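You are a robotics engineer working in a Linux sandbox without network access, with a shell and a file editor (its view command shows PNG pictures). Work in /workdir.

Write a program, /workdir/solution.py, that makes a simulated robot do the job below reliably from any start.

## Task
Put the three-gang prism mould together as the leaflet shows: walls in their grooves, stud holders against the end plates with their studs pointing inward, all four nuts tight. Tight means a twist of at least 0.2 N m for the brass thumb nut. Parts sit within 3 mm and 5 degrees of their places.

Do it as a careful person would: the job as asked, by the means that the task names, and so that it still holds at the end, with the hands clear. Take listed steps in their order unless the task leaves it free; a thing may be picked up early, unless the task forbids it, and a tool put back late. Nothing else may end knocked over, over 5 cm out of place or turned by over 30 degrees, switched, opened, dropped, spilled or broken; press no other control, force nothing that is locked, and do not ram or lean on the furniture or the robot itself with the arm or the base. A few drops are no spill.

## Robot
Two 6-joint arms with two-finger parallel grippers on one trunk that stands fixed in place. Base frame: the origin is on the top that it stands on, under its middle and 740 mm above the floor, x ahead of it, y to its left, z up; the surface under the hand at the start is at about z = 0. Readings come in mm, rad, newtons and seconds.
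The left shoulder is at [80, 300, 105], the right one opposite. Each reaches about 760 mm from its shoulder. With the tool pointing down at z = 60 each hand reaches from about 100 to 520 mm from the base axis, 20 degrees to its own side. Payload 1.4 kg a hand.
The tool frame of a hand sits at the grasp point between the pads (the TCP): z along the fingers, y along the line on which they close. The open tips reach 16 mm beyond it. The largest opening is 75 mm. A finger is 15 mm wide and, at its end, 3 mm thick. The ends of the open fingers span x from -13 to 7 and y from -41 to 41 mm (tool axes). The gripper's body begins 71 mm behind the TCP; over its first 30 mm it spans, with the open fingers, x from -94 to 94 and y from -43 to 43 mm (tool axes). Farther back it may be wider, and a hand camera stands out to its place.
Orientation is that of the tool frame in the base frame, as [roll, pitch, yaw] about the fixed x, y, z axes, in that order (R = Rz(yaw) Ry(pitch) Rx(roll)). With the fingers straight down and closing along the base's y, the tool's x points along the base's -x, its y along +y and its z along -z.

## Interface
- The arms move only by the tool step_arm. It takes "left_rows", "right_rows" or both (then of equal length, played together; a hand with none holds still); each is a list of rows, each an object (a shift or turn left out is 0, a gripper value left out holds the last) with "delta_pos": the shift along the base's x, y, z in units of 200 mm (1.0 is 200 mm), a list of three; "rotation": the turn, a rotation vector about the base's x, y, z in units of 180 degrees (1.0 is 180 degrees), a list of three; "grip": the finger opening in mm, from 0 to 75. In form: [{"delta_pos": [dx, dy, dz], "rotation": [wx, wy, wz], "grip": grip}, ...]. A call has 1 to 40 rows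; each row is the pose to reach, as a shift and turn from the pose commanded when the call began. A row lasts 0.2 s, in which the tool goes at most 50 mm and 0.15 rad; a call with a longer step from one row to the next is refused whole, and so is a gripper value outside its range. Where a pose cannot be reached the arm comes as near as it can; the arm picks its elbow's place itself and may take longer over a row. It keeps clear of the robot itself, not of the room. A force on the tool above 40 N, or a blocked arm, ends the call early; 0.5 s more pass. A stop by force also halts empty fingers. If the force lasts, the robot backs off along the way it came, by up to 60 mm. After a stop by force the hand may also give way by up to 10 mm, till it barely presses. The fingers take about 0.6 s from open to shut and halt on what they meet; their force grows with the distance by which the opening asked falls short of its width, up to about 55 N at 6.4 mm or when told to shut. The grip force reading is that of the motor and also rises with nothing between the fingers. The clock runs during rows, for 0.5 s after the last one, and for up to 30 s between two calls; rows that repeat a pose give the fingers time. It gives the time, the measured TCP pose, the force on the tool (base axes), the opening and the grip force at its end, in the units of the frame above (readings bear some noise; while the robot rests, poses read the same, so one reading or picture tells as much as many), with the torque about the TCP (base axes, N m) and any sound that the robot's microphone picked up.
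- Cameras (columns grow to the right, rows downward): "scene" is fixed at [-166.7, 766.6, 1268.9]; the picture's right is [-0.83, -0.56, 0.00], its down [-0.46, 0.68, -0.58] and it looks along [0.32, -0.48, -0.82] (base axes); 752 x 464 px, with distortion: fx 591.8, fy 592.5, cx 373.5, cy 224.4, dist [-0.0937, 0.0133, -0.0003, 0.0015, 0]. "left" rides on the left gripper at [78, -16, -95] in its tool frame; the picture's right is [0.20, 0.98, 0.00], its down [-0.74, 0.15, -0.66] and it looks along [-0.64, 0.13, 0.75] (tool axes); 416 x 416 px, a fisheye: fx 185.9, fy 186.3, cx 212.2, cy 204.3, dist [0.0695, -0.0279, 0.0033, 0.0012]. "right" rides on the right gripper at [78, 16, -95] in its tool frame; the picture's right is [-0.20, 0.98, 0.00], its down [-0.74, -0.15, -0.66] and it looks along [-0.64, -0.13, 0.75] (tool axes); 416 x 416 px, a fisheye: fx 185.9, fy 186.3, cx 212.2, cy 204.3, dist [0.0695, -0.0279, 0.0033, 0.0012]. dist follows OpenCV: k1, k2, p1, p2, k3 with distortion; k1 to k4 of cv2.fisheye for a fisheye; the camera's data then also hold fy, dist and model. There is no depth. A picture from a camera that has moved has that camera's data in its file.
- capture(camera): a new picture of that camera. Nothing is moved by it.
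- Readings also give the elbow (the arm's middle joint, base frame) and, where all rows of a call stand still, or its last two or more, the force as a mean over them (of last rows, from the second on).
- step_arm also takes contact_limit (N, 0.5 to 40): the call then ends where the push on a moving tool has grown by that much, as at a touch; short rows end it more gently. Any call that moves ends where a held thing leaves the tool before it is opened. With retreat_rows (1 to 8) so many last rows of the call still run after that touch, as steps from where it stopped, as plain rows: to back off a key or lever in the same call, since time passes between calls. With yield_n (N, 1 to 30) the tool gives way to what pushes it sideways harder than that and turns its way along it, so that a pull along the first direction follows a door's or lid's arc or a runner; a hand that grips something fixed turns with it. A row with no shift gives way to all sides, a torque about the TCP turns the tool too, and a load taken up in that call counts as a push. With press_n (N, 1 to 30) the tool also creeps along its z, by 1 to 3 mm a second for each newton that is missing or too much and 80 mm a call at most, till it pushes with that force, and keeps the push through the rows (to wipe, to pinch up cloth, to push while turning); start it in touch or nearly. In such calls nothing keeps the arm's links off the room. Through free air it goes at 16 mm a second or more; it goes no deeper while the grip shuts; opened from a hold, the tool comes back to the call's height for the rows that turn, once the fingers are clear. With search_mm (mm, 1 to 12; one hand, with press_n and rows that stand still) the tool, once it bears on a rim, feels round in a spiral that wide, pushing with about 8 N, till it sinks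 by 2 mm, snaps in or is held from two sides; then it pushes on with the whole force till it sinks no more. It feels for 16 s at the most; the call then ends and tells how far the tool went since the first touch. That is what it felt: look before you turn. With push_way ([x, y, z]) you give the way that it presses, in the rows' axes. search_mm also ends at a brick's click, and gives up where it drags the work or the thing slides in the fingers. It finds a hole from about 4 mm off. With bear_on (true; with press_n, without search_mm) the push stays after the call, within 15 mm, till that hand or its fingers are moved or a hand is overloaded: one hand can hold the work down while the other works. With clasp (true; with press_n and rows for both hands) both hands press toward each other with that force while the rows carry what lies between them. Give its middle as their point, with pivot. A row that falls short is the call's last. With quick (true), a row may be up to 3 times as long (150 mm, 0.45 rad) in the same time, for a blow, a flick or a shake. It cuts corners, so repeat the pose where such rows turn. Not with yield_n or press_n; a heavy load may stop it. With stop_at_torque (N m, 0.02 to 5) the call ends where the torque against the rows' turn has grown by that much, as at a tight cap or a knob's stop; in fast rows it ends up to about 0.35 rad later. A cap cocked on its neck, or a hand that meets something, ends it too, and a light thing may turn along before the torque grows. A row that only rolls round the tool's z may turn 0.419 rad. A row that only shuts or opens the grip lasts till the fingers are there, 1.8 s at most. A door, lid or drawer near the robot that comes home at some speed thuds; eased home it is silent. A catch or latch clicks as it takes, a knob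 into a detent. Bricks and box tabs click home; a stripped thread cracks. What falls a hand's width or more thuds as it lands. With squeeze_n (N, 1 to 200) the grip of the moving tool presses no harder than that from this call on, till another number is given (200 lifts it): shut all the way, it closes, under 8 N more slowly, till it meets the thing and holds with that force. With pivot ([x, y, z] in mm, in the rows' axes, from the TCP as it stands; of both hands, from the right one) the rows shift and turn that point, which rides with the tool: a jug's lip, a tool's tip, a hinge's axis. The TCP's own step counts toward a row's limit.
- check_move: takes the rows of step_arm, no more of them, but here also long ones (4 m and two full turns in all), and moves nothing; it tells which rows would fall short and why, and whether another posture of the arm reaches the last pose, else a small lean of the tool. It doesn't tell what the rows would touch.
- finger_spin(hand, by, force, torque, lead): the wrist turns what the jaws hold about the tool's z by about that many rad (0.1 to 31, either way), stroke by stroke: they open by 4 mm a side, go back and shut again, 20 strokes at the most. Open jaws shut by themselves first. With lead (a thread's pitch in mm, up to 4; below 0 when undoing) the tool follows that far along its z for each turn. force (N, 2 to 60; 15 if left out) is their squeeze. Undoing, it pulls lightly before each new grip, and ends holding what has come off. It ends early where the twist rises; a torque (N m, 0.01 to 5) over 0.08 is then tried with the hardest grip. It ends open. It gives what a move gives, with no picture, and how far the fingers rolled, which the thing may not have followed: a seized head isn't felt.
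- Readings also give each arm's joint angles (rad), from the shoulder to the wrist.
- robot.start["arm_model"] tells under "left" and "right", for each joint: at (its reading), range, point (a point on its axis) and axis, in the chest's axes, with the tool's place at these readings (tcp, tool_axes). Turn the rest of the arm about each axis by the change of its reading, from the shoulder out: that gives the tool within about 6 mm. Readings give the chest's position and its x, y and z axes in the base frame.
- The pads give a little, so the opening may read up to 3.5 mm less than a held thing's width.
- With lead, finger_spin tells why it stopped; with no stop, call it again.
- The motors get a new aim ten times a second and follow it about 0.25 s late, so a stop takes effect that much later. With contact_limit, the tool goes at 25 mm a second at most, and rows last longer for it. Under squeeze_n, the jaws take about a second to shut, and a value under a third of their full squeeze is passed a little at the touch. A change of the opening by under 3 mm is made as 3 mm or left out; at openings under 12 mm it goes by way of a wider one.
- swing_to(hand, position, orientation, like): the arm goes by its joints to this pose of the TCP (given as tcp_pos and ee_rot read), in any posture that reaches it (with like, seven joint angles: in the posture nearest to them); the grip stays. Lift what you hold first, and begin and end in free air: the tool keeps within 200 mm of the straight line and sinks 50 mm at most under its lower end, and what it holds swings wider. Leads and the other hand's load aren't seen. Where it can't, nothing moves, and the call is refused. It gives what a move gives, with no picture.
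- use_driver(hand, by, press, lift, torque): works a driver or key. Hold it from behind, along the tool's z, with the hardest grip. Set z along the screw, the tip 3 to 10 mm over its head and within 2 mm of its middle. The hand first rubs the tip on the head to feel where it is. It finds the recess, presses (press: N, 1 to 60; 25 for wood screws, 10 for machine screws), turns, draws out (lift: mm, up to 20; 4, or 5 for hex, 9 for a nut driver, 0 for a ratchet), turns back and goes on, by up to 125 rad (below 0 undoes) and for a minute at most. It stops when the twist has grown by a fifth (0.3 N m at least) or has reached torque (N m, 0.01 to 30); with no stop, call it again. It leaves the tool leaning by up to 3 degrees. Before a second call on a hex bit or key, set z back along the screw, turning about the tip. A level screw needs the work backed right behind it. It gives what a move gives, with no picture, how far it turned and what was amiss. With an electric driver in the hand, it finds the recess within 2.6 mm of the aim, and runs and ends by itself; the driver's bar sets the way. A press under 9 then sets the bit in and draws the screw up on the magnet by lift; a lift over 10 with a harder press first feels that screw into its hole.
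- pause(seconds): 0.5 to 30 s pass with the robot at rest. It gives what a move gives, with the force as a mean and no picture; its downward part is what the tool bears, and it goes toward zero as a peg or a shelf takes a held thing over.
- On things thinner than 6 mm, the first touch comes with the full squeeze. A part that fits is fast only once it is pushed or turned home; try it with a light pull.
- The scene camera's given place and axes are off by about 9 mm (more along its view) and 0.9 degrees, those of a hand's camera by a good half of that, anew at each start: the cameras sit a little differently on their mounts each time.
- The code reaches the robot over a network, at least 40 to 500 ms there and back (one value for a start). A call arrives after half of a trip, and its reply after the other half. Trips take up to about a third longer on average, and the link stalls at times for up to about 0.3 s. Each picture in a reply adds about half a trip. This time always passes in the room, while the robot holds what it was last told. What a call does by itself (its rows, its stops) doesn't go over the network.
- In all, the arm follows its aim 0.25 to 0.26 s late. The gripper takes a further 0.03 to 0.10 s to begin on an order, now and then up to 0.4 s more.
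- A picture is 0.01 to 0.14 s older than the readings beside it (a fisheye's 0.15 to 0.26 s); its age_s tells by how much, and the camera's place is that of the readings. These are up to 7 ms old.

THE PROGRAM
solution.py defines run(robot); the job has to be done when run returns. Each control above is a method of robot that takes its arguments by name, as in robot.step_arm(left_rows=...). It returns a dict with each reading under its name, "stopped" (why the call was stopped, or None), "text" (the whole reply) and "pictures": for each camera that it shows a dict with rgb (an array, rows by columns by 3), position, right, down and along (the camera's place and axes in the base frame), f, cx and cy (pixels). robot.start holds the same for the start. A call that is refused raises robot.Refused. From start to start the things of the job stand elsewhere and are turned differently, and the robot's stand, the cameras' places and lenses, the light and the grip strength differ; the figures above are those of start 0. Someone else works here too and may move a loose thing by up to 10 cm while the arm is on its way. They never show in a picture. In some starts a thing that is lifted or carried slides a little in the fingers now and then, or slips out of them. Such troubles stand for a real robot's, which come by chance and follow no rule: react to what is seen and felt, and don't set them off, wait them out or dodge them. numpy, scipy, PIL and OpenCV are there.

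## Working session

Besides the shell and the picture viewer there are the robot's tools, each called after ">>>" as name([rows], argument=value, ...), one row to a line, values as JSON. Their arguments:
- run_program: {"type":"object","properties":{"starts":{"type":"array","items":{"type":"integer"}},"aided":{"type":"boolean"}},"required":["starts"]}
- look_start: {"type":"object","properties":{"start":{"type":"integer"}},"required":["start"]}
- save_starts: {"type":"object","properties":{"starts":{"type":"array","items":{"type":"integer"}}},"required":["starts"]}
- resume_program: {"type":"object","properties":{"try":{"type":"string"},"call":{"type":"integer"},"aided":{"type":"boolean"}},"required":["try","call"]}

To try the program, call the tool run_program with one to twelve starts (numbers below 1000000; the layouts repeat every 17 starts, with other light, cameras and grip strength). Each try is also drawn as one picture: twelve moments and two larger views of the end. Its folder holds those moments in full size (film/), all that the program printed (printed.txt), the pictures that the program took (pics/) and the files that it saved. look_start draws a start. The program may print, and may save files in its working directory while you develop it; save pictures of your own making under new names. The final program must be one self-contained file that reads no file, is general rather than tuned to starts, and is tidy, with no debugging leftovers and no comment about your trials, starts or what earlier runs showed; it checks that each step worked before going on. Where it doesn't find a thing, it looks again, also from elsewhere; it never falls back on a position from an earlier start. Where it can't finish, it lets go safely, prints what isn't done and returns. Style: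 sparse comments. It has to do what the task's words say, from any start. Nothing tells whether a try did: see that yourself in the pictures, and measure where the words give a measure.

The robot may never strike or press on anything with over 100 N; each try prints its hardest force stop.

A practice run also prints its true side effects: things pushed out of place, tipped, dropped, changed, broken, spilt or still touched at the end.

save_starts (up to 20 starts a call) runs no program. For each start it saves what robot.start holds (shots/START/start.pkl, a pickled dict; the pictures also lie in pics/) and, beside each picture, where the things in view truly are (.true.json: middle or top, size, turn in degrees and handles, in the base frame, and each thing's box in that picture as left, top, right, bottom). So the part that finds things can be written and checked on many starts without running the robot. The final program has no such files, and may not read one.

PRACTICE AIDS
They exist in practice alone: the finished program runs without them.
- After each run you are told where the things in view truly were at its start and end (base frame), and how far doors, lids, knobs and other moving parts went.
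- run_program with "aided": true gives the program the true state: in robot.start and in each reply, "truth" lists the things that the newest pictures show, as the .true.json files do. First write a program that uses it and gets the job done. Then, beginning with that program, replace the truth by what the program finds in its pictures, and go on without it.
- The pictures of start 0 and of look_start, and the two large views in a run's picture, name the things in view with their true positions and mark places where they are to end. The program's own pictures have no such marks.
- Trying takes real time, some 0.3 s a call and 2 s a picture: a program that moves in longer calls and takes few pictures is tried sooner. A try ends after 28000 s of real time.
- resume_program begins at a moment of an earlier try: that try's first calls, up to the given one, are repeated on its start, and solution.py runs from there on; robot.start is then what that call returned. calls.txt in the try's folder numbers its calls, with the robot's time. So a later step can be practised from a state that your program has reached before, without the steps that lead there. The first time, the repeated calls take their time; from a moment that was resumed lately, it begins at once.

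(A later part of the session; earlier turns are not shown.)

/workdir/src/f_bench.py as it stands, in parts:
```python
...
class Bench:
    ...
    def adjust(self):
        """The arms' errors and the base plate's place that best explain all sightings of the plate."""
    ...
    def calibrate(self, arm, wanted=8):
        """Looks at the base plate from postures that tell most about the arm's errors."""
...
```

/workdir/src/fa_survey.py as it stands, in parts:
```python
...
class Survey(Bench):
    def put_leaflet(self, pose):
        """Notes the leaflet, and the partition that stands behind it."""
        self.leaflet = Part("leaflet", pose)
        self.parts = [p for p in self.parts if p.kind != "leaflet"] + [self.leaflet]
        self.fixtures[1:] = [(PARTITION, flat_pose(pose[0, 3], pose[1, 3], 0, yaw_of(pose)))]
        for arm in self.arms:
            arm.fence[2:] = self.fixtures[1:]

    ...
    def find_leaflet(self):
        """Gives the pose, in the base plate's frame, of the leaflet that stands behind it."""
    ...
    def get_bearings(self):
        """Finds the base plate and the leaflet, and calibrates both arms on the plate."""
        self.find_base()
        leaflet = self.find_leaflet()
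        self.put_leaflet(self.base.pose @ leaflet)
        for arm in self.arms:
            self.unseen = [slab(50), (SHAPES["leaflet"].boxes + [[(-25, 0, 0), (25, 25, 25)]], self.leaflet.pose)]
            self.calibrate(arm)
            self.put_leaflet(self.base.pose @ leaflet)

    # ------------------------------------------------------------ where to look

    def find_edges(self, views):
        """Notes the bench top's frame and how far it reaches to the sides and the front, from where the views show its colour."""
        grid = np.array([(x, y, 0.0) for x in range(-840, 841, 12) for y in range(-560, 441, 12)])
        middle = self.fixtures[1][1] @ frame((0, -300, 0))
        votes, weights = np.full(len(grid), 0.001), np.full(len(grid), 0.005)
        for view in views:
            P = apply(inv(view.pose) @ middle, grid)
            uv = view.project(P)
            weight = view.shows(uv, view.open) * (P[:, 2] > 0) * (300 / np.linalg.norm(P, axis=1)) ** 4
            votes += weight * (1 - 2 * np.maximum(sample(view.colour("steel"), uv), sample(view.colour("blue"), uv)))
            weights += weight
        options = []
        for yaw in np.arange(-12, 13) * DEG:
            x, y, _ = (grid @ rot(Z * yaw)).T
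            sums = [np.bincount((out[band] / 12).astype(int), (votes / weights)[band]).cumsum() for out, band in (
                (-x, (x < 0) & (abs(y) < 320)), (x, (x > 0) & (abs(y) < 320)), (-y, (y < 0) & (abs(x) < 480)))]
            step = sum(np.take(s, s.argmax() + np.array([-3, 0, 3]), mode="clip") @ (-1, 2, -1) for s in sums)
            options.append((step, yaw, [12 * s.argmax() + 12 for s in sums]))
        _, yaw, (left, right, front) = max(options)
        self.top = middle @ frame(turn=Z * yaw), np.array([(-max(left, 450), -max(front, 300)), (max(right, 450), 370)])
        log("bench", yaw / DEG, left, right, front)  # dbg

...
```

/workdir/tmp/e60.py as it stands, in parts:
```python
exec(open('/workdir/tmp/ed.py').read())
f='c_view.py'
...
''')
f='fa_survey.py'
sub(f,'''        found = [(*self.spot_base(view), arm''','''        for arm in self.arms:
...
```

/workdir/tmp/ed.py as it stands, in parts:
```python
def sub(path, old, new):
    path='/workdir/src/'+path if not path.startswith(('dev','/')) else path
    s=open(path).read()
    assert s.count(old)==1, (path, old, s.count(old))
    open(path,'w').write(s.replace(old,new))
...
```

```bash
cd /workdir; for s in 76 54 64 120 77 82; do echo == $s; grep -E "\] (base|leaflet|error|bench|rack|TROUBLE|CRASH|MISSING|END)" runs/051_start$s/log.txt | cut -c1-260; grep adjust runs/051_start$s/log.txt | tail -1| cut -c1-200;  done
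```

```text
== 76
[14 24s] base [(0.73, 370.0, 80.0, 84), (0.8, 393.0, 83.0, -95), (0.74, 371.0, 80.0, 85), (0.84, 386.0, 82.0, -94)]
[14 24s] leaflet [(0.88, 593.0, 155.0, 136.0), (0.83, 598.0, 157.0, 133.0), (0.73, 618.0, 166.0, 122.0), (0.72, 619.0, 167.0, 122.0), (0.34, 522.0, 120.0, 128.0), (0.32, 535.0, 302.0, 134.0), (0.28, 597.0, 313.0, 136.0), (0.26, 701.0, 138.0, 131.0), (0.22, 416
[32 63s] error left [ -8.79  -8.24 -17.64  38.66  58.18  19.91   0.74   4.2    9.19   4.  ] [ 4.51 -1.74  1.65] [381.3   97.75] 88.17
[50 96s] error right [ 14.53 -26.37 -24.08 -15.15  42.7  -50.69   1.45   5.96   4.75  12.11] [-4.81  5.06  0.01] [380.6   92.78] 87.89
[50 96s] bench 0.00 12 684 204
[52 100s] bench 4.00 12 708 204
[54 103s] bench 4.00 12 708 204
[57 112s] bench 0.00 12 708 204
[59 114s] bench 4.00 516 708 204
[61 116s] bench 4.00 516 708 204
[64 124s] bench 1.00 528 696 204
[66 128s] bench 4.00 516 708 204
[68 132s] bench 1.00 528 708 204
[71 138s] bench 3.00 516 708 204
[73 141s] bench 3.00 516 708 204
[76 147s] bench 3.00 516 708 204
[78 151s] bench 3.00 516 708 204
[78 151s] rack [0.35, 0.35, 0.37, 0.39, 0.39, 0.42, 0.48, 0.48]
[78 151s] MISSING 0 ['base', 'leaflet', 'rack', 'wall', 'nut', 'wall', 'nut', 'wall', 'nut', 'nut', 'wall', 'bar', 'bar', 'holder', 'holder', 'holder', 'holder', 'end', 'holder', 'end', 'holder']
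[78 151s] END cpu 66.38 real 219.89
[50 96s] adjust [0.4 1.  0.7 0.8 1.7 2.1 1.1 1.  1.3 1.7 1.7 1.2 1.5 1.7 1.  1.1 0.9 0.9 1.3 1.1]
== 54
[14 26s] base [(0.8, 399.0, -67.0, -82), (0.81, 399.0, -64.0, 97), (0.66, 403.0, -94.0, 97)]
[14 26s] leaflet [(0.91, 622.0, -64.0, 136.0), (0.89, 624.0, -65.0, 135.0), (0.86, 625.0, -65.0, 134.0), (0.52, 619.0, -213.0, 135.0), (0.41, 637.0, -220.0, 132.0), (0.38, 828.0, -93.0, 145.0), (0.35, 658.0, 66.0, 134.0), (0.33, 593.0, -66.0, 132.0), (0.32, 58
[31 63s] error left [ -5.71 -28.62 -26.47 -68.39  14.42  -0.1    1.41   5.07   5.43  15.75] [-0.2  -0.11 -0.47] [406.91 -76.85] 96.95
[48 99s] error right [ -5.48 -12.58 -14.86 -79.01 -10.31  74.04   1.11   3.04   3.92   9.2 ] [ 0.13 -0.95  2.  ] [406.37 -76.29] 96.85
[48 99s] bench 2.00 444 444 204
[50 103s] bench 3.00 456 600 216
[52 108s] bench 1.00 444 624 216
[54 111s] bench 1.00 444 624 216
[56 117s] bench 1.00 552 624 216
[59 127s] bench 1.00 564 624 216
[61 132s] bench 1.00 588 624 216
[63 138s] bench 1.00 588 624 216
[65 143s] bench 1.00 588 624 216
[68 150s] bench 1.00 588 624 216
[70 154s] bench 1.00 588 624 216
[72 160s] bench 2.00 588 624 384
[74 168s] bench 2.00 588 624 384
[76 174s] bench 2.00 588 624 396
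[79 183s] bench 2.00 588 624 396
[81 188s] bench 2.00 588 624 396
[84 194s] bench 2.00 588 624 396
[84 194s] rack [0.11, 0.17, 0.18, 0.2, 0.21, 0.41, 0.43, 0.43]
[84 194s] MISSING 0 ['base', 'leaflet', 'rack', 'nut', 'nut', 'nut', 'wall', 'nut', 'wall', 'wall', 'end', 'bar', 'holder', 'holder', 'wall', 'end', 'bar', 'holder', 'holder', 'holder', 'holder']
[84 194s] END cpu 91.50 real 339.08
[48 99s] adjust [0.9 1.  0.8 1.1 1.5 1.4 0.6 1.1 1.4 0.5 1.  1.  0.5 1.4 2.  1.6 1.7 1.2 1.3]
== 64
[14 30s] base [(0.8, 351.0, -18.0, 92), (0.74, 350.0, -29.0, -87), (0.85, 352.0, -18.0, -88), (0.76, 352.0, -25.0, -86)]
[14 30s] leaflet [(0.92, 599.0, 33.0, 136.0), (0.92, 599.0, 33.0, 136.0), (0.89, 599.0, 33.0, 136.0), (0.87, 599.0, 33.0, 136.0), (0.37, 553.0, 24.0, 130.0), (0.37, 593.0, -110.0, 136.0), (0.32, 569.0, 149.0, 134.0), (0.31, 531.0, 30.0, 130.0), (0.27, 503.0, 1
[31 78s] error left [ -6.55 -17.52 -25.52 -27.55  29.4    9.95   1.2    4.82   5.94   8.33] [-0.71  0.12  0.59] [361.07 -18.03] 92.80
[50 123s] error right [  7.58 -10.98 -28.05 -40.73  33.87  58.16   0.9    5.24   3.84  12.03] [-1.    0.66  3.1 ] [359.77 -21.68] 92.24
[50 123s] bench 1.00 456 648 204
[52 128s] bench 0.00 468 672 192
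[54 132s] bench 1.00 456 672 204
[57 139s] bench 1.00 540 672 204
[59 142s] bench 1.00 540 672 204
[61 148s] bench 1.00 540 672 384
[64 156s] bench 1.00 540 672 384
[66 161s] bench 1.00 540 672 384
[69 169s] bench 0.00 552 684 384
[71 174s] bench 0.00 552 684 384
[73 183s] bench 0.00 552 684 384
[75 190s] bench 0.00 552 684 384
[77 194s] bench 0.00 552 684 384
[79 202s] bench 0.00 552 684 384
[82 213s] bench 0.00 552 684 384
[84 219s] bench 0.00 552 684 384
[87 228s] bench 0.00 552 684 384
[89 232s] bench 0.00 552 684 384
[89 232s] rack [0.12, 0.17, 0.19, 0.31, 0.31, 0.33, 0.45, 0.46]
[89 232s] MISSING 0 ['base', 'leaflet', 'rack', 'nut', 'nut', 'nut', 'wall', 'wall', 'wall', 'nut', 'wall', 'bar', 'end', 'holder', 'bar', 'end', 'holder', 'holder', 'holder', 'holder', 'holder']
[89 232s] END cpu 85.37 real 332.07
[50 123s] adjust [0.5 1.  0.6 1.  2.2 1.6 1.2 1.3 0.6 1.9 1.3 0.7 1.4 1.1 1.  0.7 1.8 0.8 0.9 1.4]
== 120
[14 25s] base [(0.51, 355.0, 139.0, 39), (0.85, 407.0, 134.0, 39), (0.68, 404.0, 143.0, -141), (0.86, 406.0, 135.0, -142)]
[14 25s] leaflet [(0.74, 503.0, -57.0, 135.0), (0.58, 548.0, -46.0, 129.0), (0.54, 559.0, -48.0, 131.0), (0.38, 691.0, -53.0, 132.0), (0.32, 546.0, -96.0, 126.0), (0.25, 689.0, 43.0, 129.0), (0.25, 572.0, -120.0, 126.0), (0.24, 624.0, 38.0, 131.0)]
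[32 68s] error left [ 20.82 -23.48 -13.94 -58.93  35.89  15.69   1.57   4.53   4.36  12.  ] [-5.7   0.61  3.12] [404.41 134.68] 39.58
[51 102s] error right [-28.9   -3.89 -20.06  86.31 -16.54 -45.6    0.97   4.45   3.45  13.6 ] [11.02  3.34 -3.01] [400.42 133.58] 40.12
[51 102s] bench -11.00 12 924 192
[53 106s] bench -11.00 12 924 192
[55 109s] bench 4.00 540 576 192
[59 119s] bench 5.00 552 576 192
[61 121s] bench 1.00 624 576 192
[63 124s] bench 4.00 624 576 204
[65 128s] bench 4.00 624 576 204
[69 138s] bench 4.00 624 576 396
[73 149s] bench 4.00 624 576 396
[75 152s] bench 4.00 624 576 396
[77 155s] bench 4.00 624 576 396
[79 159s] bench 4.00 624 576 396
[83 168s] bench 4.00 624 576 396
[88 184s] bench 4.00 624 576 396
[93 204s] bench 4.00 624 576 396
[98 219s] bench 4.00 624 576 396
[98 219s] rack [0.21, 0.26, 0.28, 0.32, 0.33, 0.39, 0.53, 0.53]
[98 219s] MISSING 0 ['base', 'leaflet', 'rack', 'wall', 'nut', 'wall', 'nut', 'holder', 'nut', 'wall', 'nut', 'bar', 'wall', 'bar', 'holder', 'holder', 'end', 'holder', 'end', 'holder', 'holder']
[98 219s] END cpu 75.74 real 325.13
[51 102s] adjust [5.1 1.  1.2 0.7 1.1 0.9 1.2 0.7 0.6 0.9 0.8 1.4 1.4 1.6 2.8 1.5 0.9 1.6 2.  0.6]
== 77
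[14 25s] base [(0.77, 312.0, -45.0, -82), (0.79, 322.0, -36.0, -78), (0.79, 313.0, -46.0, -82), (0.81, 322.0, -34.0, 102)]
[14 25s] leaflet [(0.88, 554.0, 20.0, 136.0), (0.82, 556.0, 20.0, 137.0), (0.82, 555.0, 19.0, 136.0), (0.81, 560.0, 20.0, 137.0), (0.45, 530.0, 16.0, 131.0), (0.37, 560.0, 150.0, 136.0), (0.37, 519.0, 15.0, 132.0), (0.33, 662.0, -27.0, 135.0), (0.3, 630.0, -11
[33 63s] error left [  2.74 -15.21 -31.28  24.01  67.63  28.57   1.4    5.71   9.19   9.86] [-1.28 -0.51  0.44] [326.96 -32.18] 101.67
[53 105s] error right [  5.35 -21.13 -21.13  15.35  22.66  23.42   2.     6.08   9.85  11.01] [2.06 1.58 1.35] [322.89 -35.92] 101.09
[53 105s] bench 3.00 444 660 168
[55 111s] bench 3.00 444 672 168
[57 114s] bench 3.00 444 672 168
[60 120s] bench 2.00 540 672 156
[62 122s] bench 2.00 552 672 156
[65 128s] bench 2.00 552 672 156
[67 132s] bench 2.00 552 672 156
[70 140s] bench 2.00 552 672 156
[72 145s] bench 2.00 552 672 156
[74 150s] bench 2.00 552 672 156
[76 157s] bench 2.00 552 672 384
[79 170s] bench 2.00 552 672 408
[82 182s] bench 2.00 552 672 408
[84 189s] bench 2.00 552 672 408
[87 203s] bench 2.00 552 672 408
[89 210s] bench 2.00 552 672 408
[89 210s] rack [0.17, 0.24, 0.25, 0.26, 0.51, 0.52, 0.52, 0.53]
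[89 210s] MISSING 0 ['base', 'leaflet', 'rack', 'wall', 'nut', 'wall', 'wall', 'nut', 'nut', 'bar', 'holder', 'end', 'wall', 'nut', 'bar', 'holder', 'holder', 'holder', 'end', 'holder', 'holder']
[89 210s] END cpu 74.16 real 322.57
[53 105s] adjust [0.9 0.7 0.8 0.7 1.7 0.5 1.1 1.3 2.1 0.8 0.8 0.7 2.2 0.9 1.2 1.9 1.6 1.7 1.2 0.9]
== 82
[14 26s] base [(0.73, 360.0, -82.0, 94), (0.7, 333.0, -85.0, -89), (0.76, 352.0, -81.0, 93), (0.68, 332.0, -81.0, 92)]
[14 26s] leaflet [(0.87, 564.0, -137.0, 134.0), (0.85, 565.0, -139.0, 134.0), (0.81, 567.0, -139.0, 133.0), (0.71, 562.0, -136.0, 135.0), (0.37, 554.0, 5.0, 137.0), (0.25, 532.0, 0.0, 135.0), (0.21, 590.0, -93.0, 135.0)]
[32 67s] error left [  4.04  -7.4  -39.87  -0.17  13.48 -58.93   1.05   4.82   7.91   8.39] [-3.19  0.42 -1.05] [340.68 -88.7 ] 89.96
[49 102s] error right [-10.45  -9.27 -26.76  35.42  14.37  22.96   1.01   7.     8.43   5.93] [4.85 1.09 1.93] [337.76 -91.18] 89.79
[49 102s] bench -1.00 660 528 576
[51 106s] bench -2.00 660 552 588
[53 109s] bench -2.00 660 552 588
[56 116s] bench -2.00 672 552 588
[58 119s] bench 0.00 684 552 564
[61 130s] bench -2.00 672 552 372
[64 141s] bench -1.00 672 552 372
[66 145s] bench -1.00 672 552 372
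[69 153s] bench -1.00 672 552 372
[72 162s] bench -2.00 672 552 372
[74 165s] bench -2.00 672 552 372
[77 174s] bench -2.00 672 552 372
[80 181s] bench -2.00 672 552 372
[84 192s] bench -2.00 672 552 372
[84 192s] rack [0.12, 0.14, 0.15, 0.17, 0.19, 0.2, 0.34, 0.38]
[84 192s] MISSING 0 ['base', 'leaflet', 'rack', 'nut', 'nut', 'nut', 'nut', 'holder', 'wall', 'bar', 'wall', 'bar', 'wall', 'holder', 'wall', 'holder', 'end', 'end', 'holder', 'holder', 'holder']
[84 192s] END cpu 73.54 real 306.30
[49 102s] adjust [1.2 0.5 0.9 0.5 1.1 0.6 1.4 2.3 0.9 1.6 1.8 1.3 1.7 1.8 1.2 2.3 2.8 1.4 0.8 2.1]
```

```bash
cd /workdir; for d in runs/049_* runs/044_* runs/043_*; do s=${d##*start}; echo "$((s%17)) $d $(grep '\] bench' $d/log.txt | tail -1) $(grep '\] rack' $d/log.txt | head -1)"; done | sort -n
```

```text
0 runs/043_start68 [89 178s] bench 2.00 636 576 384 [89 178s] rack [0.16, 0.29, 0.35, 0.36, 0.36, 0.37, 0.41, 0.43]
0 runs/049_start85 [88 188s] bench 0.00 648 588 396 [88 188s] rack [0.03, 0.11, 0.24, 0.24, 0.27, 0.48, 0.49, 0.5]
1 runs/043_start103 [689 1289s] bench 8.00 624 576 312 [90 198s] rack [0.19, 0.21, 0.27, 0.42, 0.43, 0.43, 0.43, 0.48]
1 runs/043_start86 [714 1378s] bench 4.00 636 576 396 [80 160s] rack [0.07, 0.09, 0.12, 0.13, 0.2, 0.3, 0.47, 0.48]
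1 runs/049_start120 [91 201s] bench 3.00 636 576 396 [91 201s] rack [0.13, 0.14, 0.17, 0.18, 0.19, 0.26, 0.43, 0.5]
2 runs/043_start70 [83 173s] bench -4.00 720 492 396 [83 173s] rack [0.17, 0.18, 0.24, 0.34, 0.42, 0.43, 0.44, 0.47]
2 runs/049_start87 [84 181s] bench -5.00 720 492 396 [84 181s] rack [0.13, 0.15, 0.24, 0.26, 0.3, 0.33, 0.41, 0.45]
3 runs/043_start71 [677 1250s] bench 1.00 588 624 396 [76 161s] rack [0.16, 0.19, 0.22, 0.24, 0.29, 0.37, 0.43, 0.44]
4 runs/043_start72 [88 204s] bench -2.00 636 576 384 [88 204s] rack [0.14, 0.21, 0.23, 0.26, 0.3, 0.31, 0.37, 0.38]
5 runs/043_start73 [103 229s] bench 2.00 564 648 396 [103 229s] rack [0.15, 0.17, 0.25, 0.25, 0.41, 0.43, 0.5, 0.5]
6 runs/043_start74 [450 1084s] bench -2.00 660 564 396 [92 231s] rack [0.16, 0.17, 0.22, 0.25, 0.31, 0.35, 0.43, 0.46]
6 runs/044_start74 [625 1561s] bench -11.00 660 576 300 
7 runs/043_start75 [87 226s] bench -2.00 612 612 408 [87 226s] rack [0.08, 0.17, 0.2, 0.39, 0.41, 0.42, 0.42, 0.43]
8 runs/049_start76  
9 runs/049_start77 [86 176s] bench 2.00 492 720 408 [86 176s] rack [0.11, 0.12, 0.19, 0.21, 0.25, 0.35, 0.38, 0.38]
10 runs/049_start78 [91 210s] bench 1.00 624 600 384 [91 210s] rack [0.28, 0.29, 0.34, 0.39, 0.43, 0.48, 0.5, 0.53]
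11 runs/049_start79 [78 182s] bench -2.00 600 612 408 [78 182s] rack [0.21, 0.22, 0.23, 0.24, 0.35, 0.35, 0.36, 0.39]
12 runs/049_start80 [80 208s] bench 0.00 612 624 396 [80 208s] rack [0.2, 0.23, 0.38, 0.38, 0.38, 0.39, 0.41, 0.41]
13 runs/043_start64 [91 230s] bench 1.00 552 672 384 [91 230s] rack [0.15, 0.17, 0.18, 0.18, 0.2, 0.25, 0.27, 0.37]
13 runs/049_start81 [82 176s] bench 2.00 552 672 384 [82 176s] rack [0.13, 0.17, 0.19, 0.21, 0.23, 0.3, 0.49, 0.49]
14 runs/043_start65 [77 159s] bench -2.00 672 540 372 [77 159s] rack [0.14, 0.14, 0.2, 0.32, 0.37, 0.39, 0.39, 0.4]
14 runs/049_start82 [82 172s] bench -3.00 684 540 384 [82 172s] rack [0.2, 0.24, 0.25, 0.27, 0.27, 0.35, 0.44, 0.48]
15 runs/043_start66 [108 301s] bench -1.00 696 528 408 [108 301s] rack [0.23, 0.31, 0.33, 0.45, 0.49, 0.53, 0.54, 0.54]
15 runs/049_start83 [88 201s] bench -2.00 696 528 408 [88 201s] rack [0.27, 0.27, 0.27, 0.29, 0.32, 0.33, 0.43, 0.46]
16 runs/049_start84 [91 188s] bench 0.00 600 636 408 [91 188s] rack [0.16, 0.19, 0.23, 0.25, 0.3, 0.34, 0.41, 0.44]
```

```bash
cd /workdir; for d in runs/049_*; do echo "== $d $(tail -1 $d/log.txt)"; grep -E "TROUBLE|SET UP|LOST|MOVED|TOWED|CRASH" $d/log.txt | cut -c1-170; done
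```

```text
== runs/049_start120 [1280 2397s] END cpu 263.08 real 4256.48
[107 257s] TOWED [ 1.57  0.52  0.87  0.15 -0.25 -0.09] [-1.3 -3.8 -0.4] 13.90
[157 342s] TOWED [-1.    1.35 -2.24  0.25  0.23  0.1 ] [-0.9  4.   2.5] 13.90
[314 615s] TOWED [ 1.78  1.55  1.15  0.09 -0.48  0.26] [ 3.5  2.1 -0.8] 9.80
[715 1312s] TROUBLE there is no free way for the right hand
[730 1354s] TOWED [ 4.61 -0.88 -4.08 -0.47 -1.53  0.15] [-5.1  3.1 13.5] 29.50
== runs/049_start76 [104 259s] END cpu 18.44 real 251.43
[34 87s] TROUBLE the base plate is not to be seen
[68 167s] TROUBLE the base plate is not to be seen
[102 252s] TROUBLE the base plate is not to be seen
== runs/049_start77 [1144 2056s] END cpu 189.87 real 3611.56
[656 1103s] LOST bar [ 457.95 -439.86    0.  ]
== runs/049_start78 [1083 2130s] END cpu 161.83 real 3838.50
== runs/049_start79 [1174 2489s] END cpu 189.41 real 4251.39
[561 1144s] LOST bar [ 197.49 -534.1     0.  ]
[576 1179s] TROUBLE stopped in row 20 (right hand): the held thing left the tool; the commanded pose is now the measured one
[576 1179s] LOST bar [432.69  52.9  157.41]
== runs/049_start80 [1160 2669s] END cpu 173.27 real 4453.13
[171 420s] TROUBLE a place is out of the right arm's reach
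== runs/049_start81 [1051 1908s] END cpu 172.96 real 3376.49
== runs/049_start82 [1080 2046s] END cpu 189.22 real 3751.81
== runs/049_start83 [1034 1886s] END cpu 157.67 real 3386.89
== runs/049_start84 [1149 2139s] END cpu 204.14 real 3777.87
[650 1160s] TOWED [  5.23 -16.62  -3.83  -3.96  -0.88   0.67] [-0.5  4.1  8.4] 29.70
== runs/049_start85 [1203 2151s] END cpu 219.80 real 3901.49
[288 536s] TROUBLE the wall is not to be made out in the fingers
[381 690s] LOST holder [201.04 -57.44   0.  ]
[480 846s] TROUBLE there is no room to turn a stud holder over its bay
== runs/049_start87 [1129 2111s] END cpu 186.16 real 3582.75
[671 1202s] SET UP [84. 50.] [1.87 3.4 ]
```

```bash
cd /workdir; cat > tmp/e61.py <<'E'
exec(open('/workdir/tmp/ed.py').read())
f='fa_survey.py'
sub(f,'''        leaflet = self.find_leaflet()
''','''        leaflet, rough = self.find_leaflet(), len(self.views)
''')
sub(f,'''            self.calibrate(arm)
            self.put_leaflet(self.base.pose @ leaflet)
''','''            self.calibrate(arm)
            self.put_leaflet(self.base.pose @ leaflet)
        del self.sightings[:rough], self.views[:rough]
        self.adjust()
        self.put_leaflet(self.base.pose @ leaflet)
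''')
sub(f,'-max(front, 300)','-max(front, 360)')
E
python3 tmp/e61.py; cat src/e_plan.py
```

```text
# ---------------------------------------------------------------- room to move, grasps

def hand_balls(name, opening):
    """Centres and radii of balls that cover the hand, in the tool's frame."""
    levels = [(16.5, -5, 2.3), (11, -10, 3.3), (5, -16, 4.4), (-3, -23, 5.8), (-11, -30, 7.3), (-20, -38, 11), (-30, -46, 15),
              (-40, -55, 19), (-50, -64, 23)]
    finger = [(x, t, z) for z, far, thick in levels for x in np.linspace(far, 6.4, int((6.4 - far) / 7) + 2) for t in (0, thick)]
    balls = [np.c_[finger_points(finger, side, opening), np.zeros(len(finger))] for side in (-1, 1)]
    y = camera_mount(name)[1, 3]
    body = [(x, y, z, 10) for x, z in ((-56, -53), (-68, -53.5), (-82, -58)) for y in range(-30, 31, 12)]
    body += [(x, y, -74, 18) for x in (-82, -60, -38, -14) for y in (-33, -11, 11, 33)]
    body += [(80, y, -100, 28), (50, 0.7 * y, -115, 18), (20, 0.4 * y, -125, 18), (-44, 0, -110, 42), (-44, 0, -155, 42), (-44, 0, -205, 62)]
    return np.vstack(balls + [body])


def part_balls(kind, radius):
    """Balls of this radius over a part's boxes."""
    grids = [np.stack(np.meshgrid(*[np.linspace(a, b, int((b - a) / 13) + 2) for a, b in box.T]), -1).reshape(-1, 3)
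             for box in SHAPES[kind].boxes]
    points = np.vstack(grids)
    return np.c_[points, np.full(len(points), radius)]


def clearance(centres, radii, obstacles, floor=True):
    """For each set of balls in a batch, the least distance (up to 30 mm) to the table and the obstacles."""
    least = np.minimum((centres[..., 2] - radii).min(-1), 30) if floor else np.full(centres.shape[:-2], 30.0)
    flat, radii = centres.reshape(-1, 3), np.broadcast_to(radii, centres.shape[:-1]).ravel()
    owner = np.repeat(np.arange(least.size), centres.shape[-2])
    least = np.array(least).ravel()
    low, high = flat.min(0) - 95, flat.max(0) + 95
    for boxes, T in obstacles:
        corners = apply(T, boxes.mean((0, 1))) + np.outer((-1, 1), np.abs(T[:3, :3]) @ np.ptp(boxes, axis=(0, 1)))
        if (corners[0] > high).any() or (corners[1] < low).any():
            continue
        local = apply(inv(T), flat)
        outside = np.maximum(boxes[:, 0].min(0) - local, local - boxes[:, 1].max(0)).max(1)
        near = np.flatnonzero(outside - radii < least[owner])
        d = np.maximum(boxes[:, 0] - local[near, None], local[near, None] - boxes[:, 1])
        distance = np.linalg.norm(np.maximum(d, 0), axis=-1) + np.minimum(d.max(-1), 0)
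        np.minimum.at(least, owner[near], distance.min(1) - radii[near])
    return least.reshape(centres.shape[:-2])


def room_for(balls, poses, obstacles, floor=True):
    return clearance(apply(poses, balls[:, :3]), balls[:, 3], obstacles, floor)


def grasps(eye, tips, tilts, shifts=(0,), yaws=(0,)):
    """Tool poses that close along an upright part's y, with the fingertips at these heights and the camera above eye, and their costs."""
    corners = finger_points(FINGER_OUTLINE[1:4] + [(6.4, 0, 16.4)], 1, 0)
    poses, costs = [], []
    for tip, yaw, tilt, shift in product(tips, yaws, tilts, shifts):
        R = rot(Y * tilt * DEG) @ DOWN
        pad = R @ (0, 0, 6 if tip < 15 else 11)
        poses.append(frame(turn=Z * yaw * DEG) @ frame((shift - pad[0], 0, tip - (corners @ R.T)[:, 2].min()), R))
        costs.append((tilt / 20) ** 2 + abs(shift) / 8 + (tip - tips[0]) / 6)
    sighted = apply(np.array(poses), camera_mount("left")[:3, 3])[:, 2] > eye
    return np.array(poses)[sighted], np.array(costs)[sighted]


def laid(kind, turn):
    """A part's pose when it is turned by so many degrees from upright and rests with its middle over the origin."""
    R = rot(turn * DEG)
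    return frame(-Z * ((corners_of(kind) - middle_of(kind)) @ R[2]).min(), R) @ frame(-middle_of(kind))


ON_BACK = laid("holder", 90 * X)
ON_STUD = frame((0, 4, 0), -48 * DEG * X) @ frame((0, -4, 0))
# The ways in which a part that has fallen over is put down on its way back to upright.
LYING = dict({kind: [laid(kind, 90 * Y)] for kind in ("end", "wall", "bar", "nut")}, holder=[ON_BACK, ON_STUD])
# How far the hand keeps back from a part that stands on end, before and after it holds it.
BACK = 50


def on_end(kind, pose):
    return np.ptp(corners_of(kind) @ pose[2, :3]) > 150


def long_grasps(kind, rolls, gap, *layout):
    """Grasps of a long part that lies rolled by these angles, which leave at least this gap between it and the hand's body."""
    poses, costs = grasps(*layout)
    poses, costs = np.concatenate([inv(laid(kind, roll * X)) @ poses for roll in rolls]), np.tile(costs, len(rolls))
    body = hand_balls("left", 0)
    clear = room_for(body[body[:, 3] > 0], poses, [(SHAPES[kind].boxes, np.eye(4))], False) > gap
    return poses[clear], costs[clear]


def bay_grasps(tip):
    """Grasps of a holder by its faces, with the fingers midway between the walls of a bay."""
    poses, costs = grasps(75, (tip,), TILTS, yaws=(0, 180))
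    corners = finger_points(FINGER_OUTLINE, 1, 0)
    outline = apply(poses, np.linspace(corners[:-1], corners[1:], 30).reshape(-1, 3))
    across = np.ma.masked_where(outline[..., 2] > HEIGHT + 2.5, outline[..., 0])
    poses[:, 0, 3] -= (across.min(1) + across.max(1)) / 2
    narrow = np.array(across.max(1) - across.min(1) < 31 + (29 - tip) / 4)
    return poses[narrow], costs[narrow]


def stud_grasps():
    """Grasps of a holder that lies on its back."""
    poses, costs = grasps(0, (10.5, 16), (-48, -26, -20, 0, 20, 26, 44), yaws=(90, 270))
    poses = inv(ON_BACK) @ poses
    return poses[poses[:, 2, 2] < 0.01], costs[poses[:, 2, 2] < 0.01]


def side_grasps():
    """Grasps from above of a nut that lies on its rim."""
    poses, costs = grasps(0, (4,), (-15, 0, 15), yaws=(0, 180))
    return frame(2.5 * Z) @ inv(LYING["nut"][0]) @ poses, costs


class Kind:
    """How a kind of part is handled: its name, its mass (kg), how deep it goes into its seat, the turns (degrees) that leave it
    looking the same, and sets of grasps with their widths: first those that seat it, then those that only fetch it."""

    def __init__(self, name, mass, depth, turns, *holds):
        self.name, self.mass, self.depth = name, mass, depth
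        self.turns = np.array([np.eye(3)] + [rot(v * DEG) for v in turns])
        columns = [(poses, costs, np.full(len(costs), width), np.full(len(costs), i == 0)) for i, (width, poses, costs) in enumerate(holds)]
        self.grasps, self.costs, self.widths, self.seating = map(np.concatenate, zip(*columns))
        self.costs = np.where(self.seating, self.costs, 6 + self.costs / 2)


TILTS = range(-42, 43, 6)
FLIPS = (180 * X, 180 * Y, 180 * Z)
STANDING = (76, (12, 21), TILTS, (0, -9, 9, -18, 18))
FALLEN = (46, (2.5,), range(-24, 25, 6), (0, -8, 8), (0, 180))
KINDS = dict(end=Kind("end plate", 0.70, 58, [180 * Y], (14, *long_grasps("end", [0], 1.5, *STANDING, (0, 180))),
                      (40, *long_grasps("end", (90, -90), 10, *FALLEN))),
             wall=Kind("wall", 0.57, 40, FLIPS, (10, *long_grasps("wall", [0], 1.5, *STANDING)), (40, *long_grasps("wall", [90], 10, *FALLEN))),
             holder=Kind("stud holder", 0.11, 40, (90 * Y, 180 * Y, 270 * Y), (8, *bay_grasps(29)), (6, *stud_grasps()),
                         (8, *grasps(0, (27,), (-48, 18, 24, 30, 36, 42), (0, -6, 6), (0, 180))),
                         (39, *grasps(0, (20, 26), range(-36, 49, 12), (0, 4), (90, 270))), (39, *grasps(0, (20, 26), (-54, -66, -78), (-8,), (90, 270)))),
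             bar=Kind("clamp bar", 0.40, 18, FLIPS, (30, *grasps(*FALLEN[:4])), (10, *long_grasps("bar", [90], 10, 46, (8,), *FALLEN[2:]))),
             nut=Kind("thumb nut", 0.07, 8, [a * Z for a in range(10, 360, 10)], (26, *grasps(30, (4,), range(-48, 49, 6))),
                      (26, *grasps(30, (10.5,), range(-36, -5, 6), (0, 3, 6))), (26, *grasps(0, (8,), (42, -48), (5.5, -7.5))),
                      (26, *side_grasps())))
# Grasps anywhere along a long part, which do for dragging it.
TOWS = {kind: long_grasps(kind, [0], 1.5, 30, tips, range(-60, 61, 6), (0, -40, 40, -60, 60, -76, 76), (0, 180))
        for kind, tips in dict(end=(14, 24), wall=(14, 24), bar=(2.5,)).items()}


def twins(kind, pose):
    """The poses that look the same as this one and stand as nearly upright as any of them."""
    poses = np.array([pose @ frame(middle_of(kind), R) @ frame(-middle_of(kind)) for R in KINDS[kind].turns])
    return poses[poses[:, 2, 2] > poses[:, 2, 2].max() - 0.1]


def off_table(kind, rest):
    """Which grasps keep the hand off the table while the part lies in this way."""
    return room_for(hand_balls("left", 30), rest @ KINDS[kind].grasps, []) > 1.2


def seats(kind):
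    """The places of a kind of part, in the base plate's frame."""
    if kind == "end":
        return [flat_pose(s * STUD_X, 0, PLATE, s * np.pi / 2) for s in (1, -1)]
    if kind == "wall":
        return [flat_pose(0, y, PLATE, 0) for y in GROOVES]
    if kind == "holder":
        return [flat_pose(s * (STUD_X - 11), y, PLATE, s * np.pi / 2) for s in (1, -1) for y in BAYS]
    if kind == "bar":
        return [flat_pose(s * STUD_X, 0, PLATE + HEIGHT, np.pi / 2) for s in (1, -1)]
    return [flat_pose(x, y, PLATE + HEIGHT + BAR, 0) for x in (STUD_X, -STUD_X) for y in (STUD_Y, -STUD_Y)]


def hold_costs(arm, tools, obstacles, lift, opening, strain=5, tall=False):
    """How awkward each of these tool poses is, also when lifted or drawn back from a tall part; infinite where it cannot be taken."""
    stack = np.stack([tools, shifted(tools, Z * lift)] + [shifted(tools @ frame(-BACK * Z), 12 * Z)] * bool(tall))
    q, room = arm.solve(stack)
    costs = np.where(room.min(0) > 0.05, 0.1 / np.maximum(room.min(0), 0.05), np.inf) + 4 * ramp(-arm.side * q[0, ..., 0], 1.1, 1.45)
    costs += strain * arm.stretched(q).max(0)
    opening = np.broadcast_to(opening, costs.shape)
    for width in np.unique(opening) if obstacles is not None else ():
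        good = np.isfinite(costs) & (opening == width)
        if good.any():
            clear = room_for(hand_balls(arm.name, width), stack[:, good], obstacles + arm.keep_out).min(0)
            clear = np.minimum(clear, arm.elbow_room(q[2 if tall else 0, good]) + 6)
            costs[good] += np.where(clear > 1.2, (100 if tall else 3) / np.maximum(clear, 1.2), np.inf)
    return costs
```

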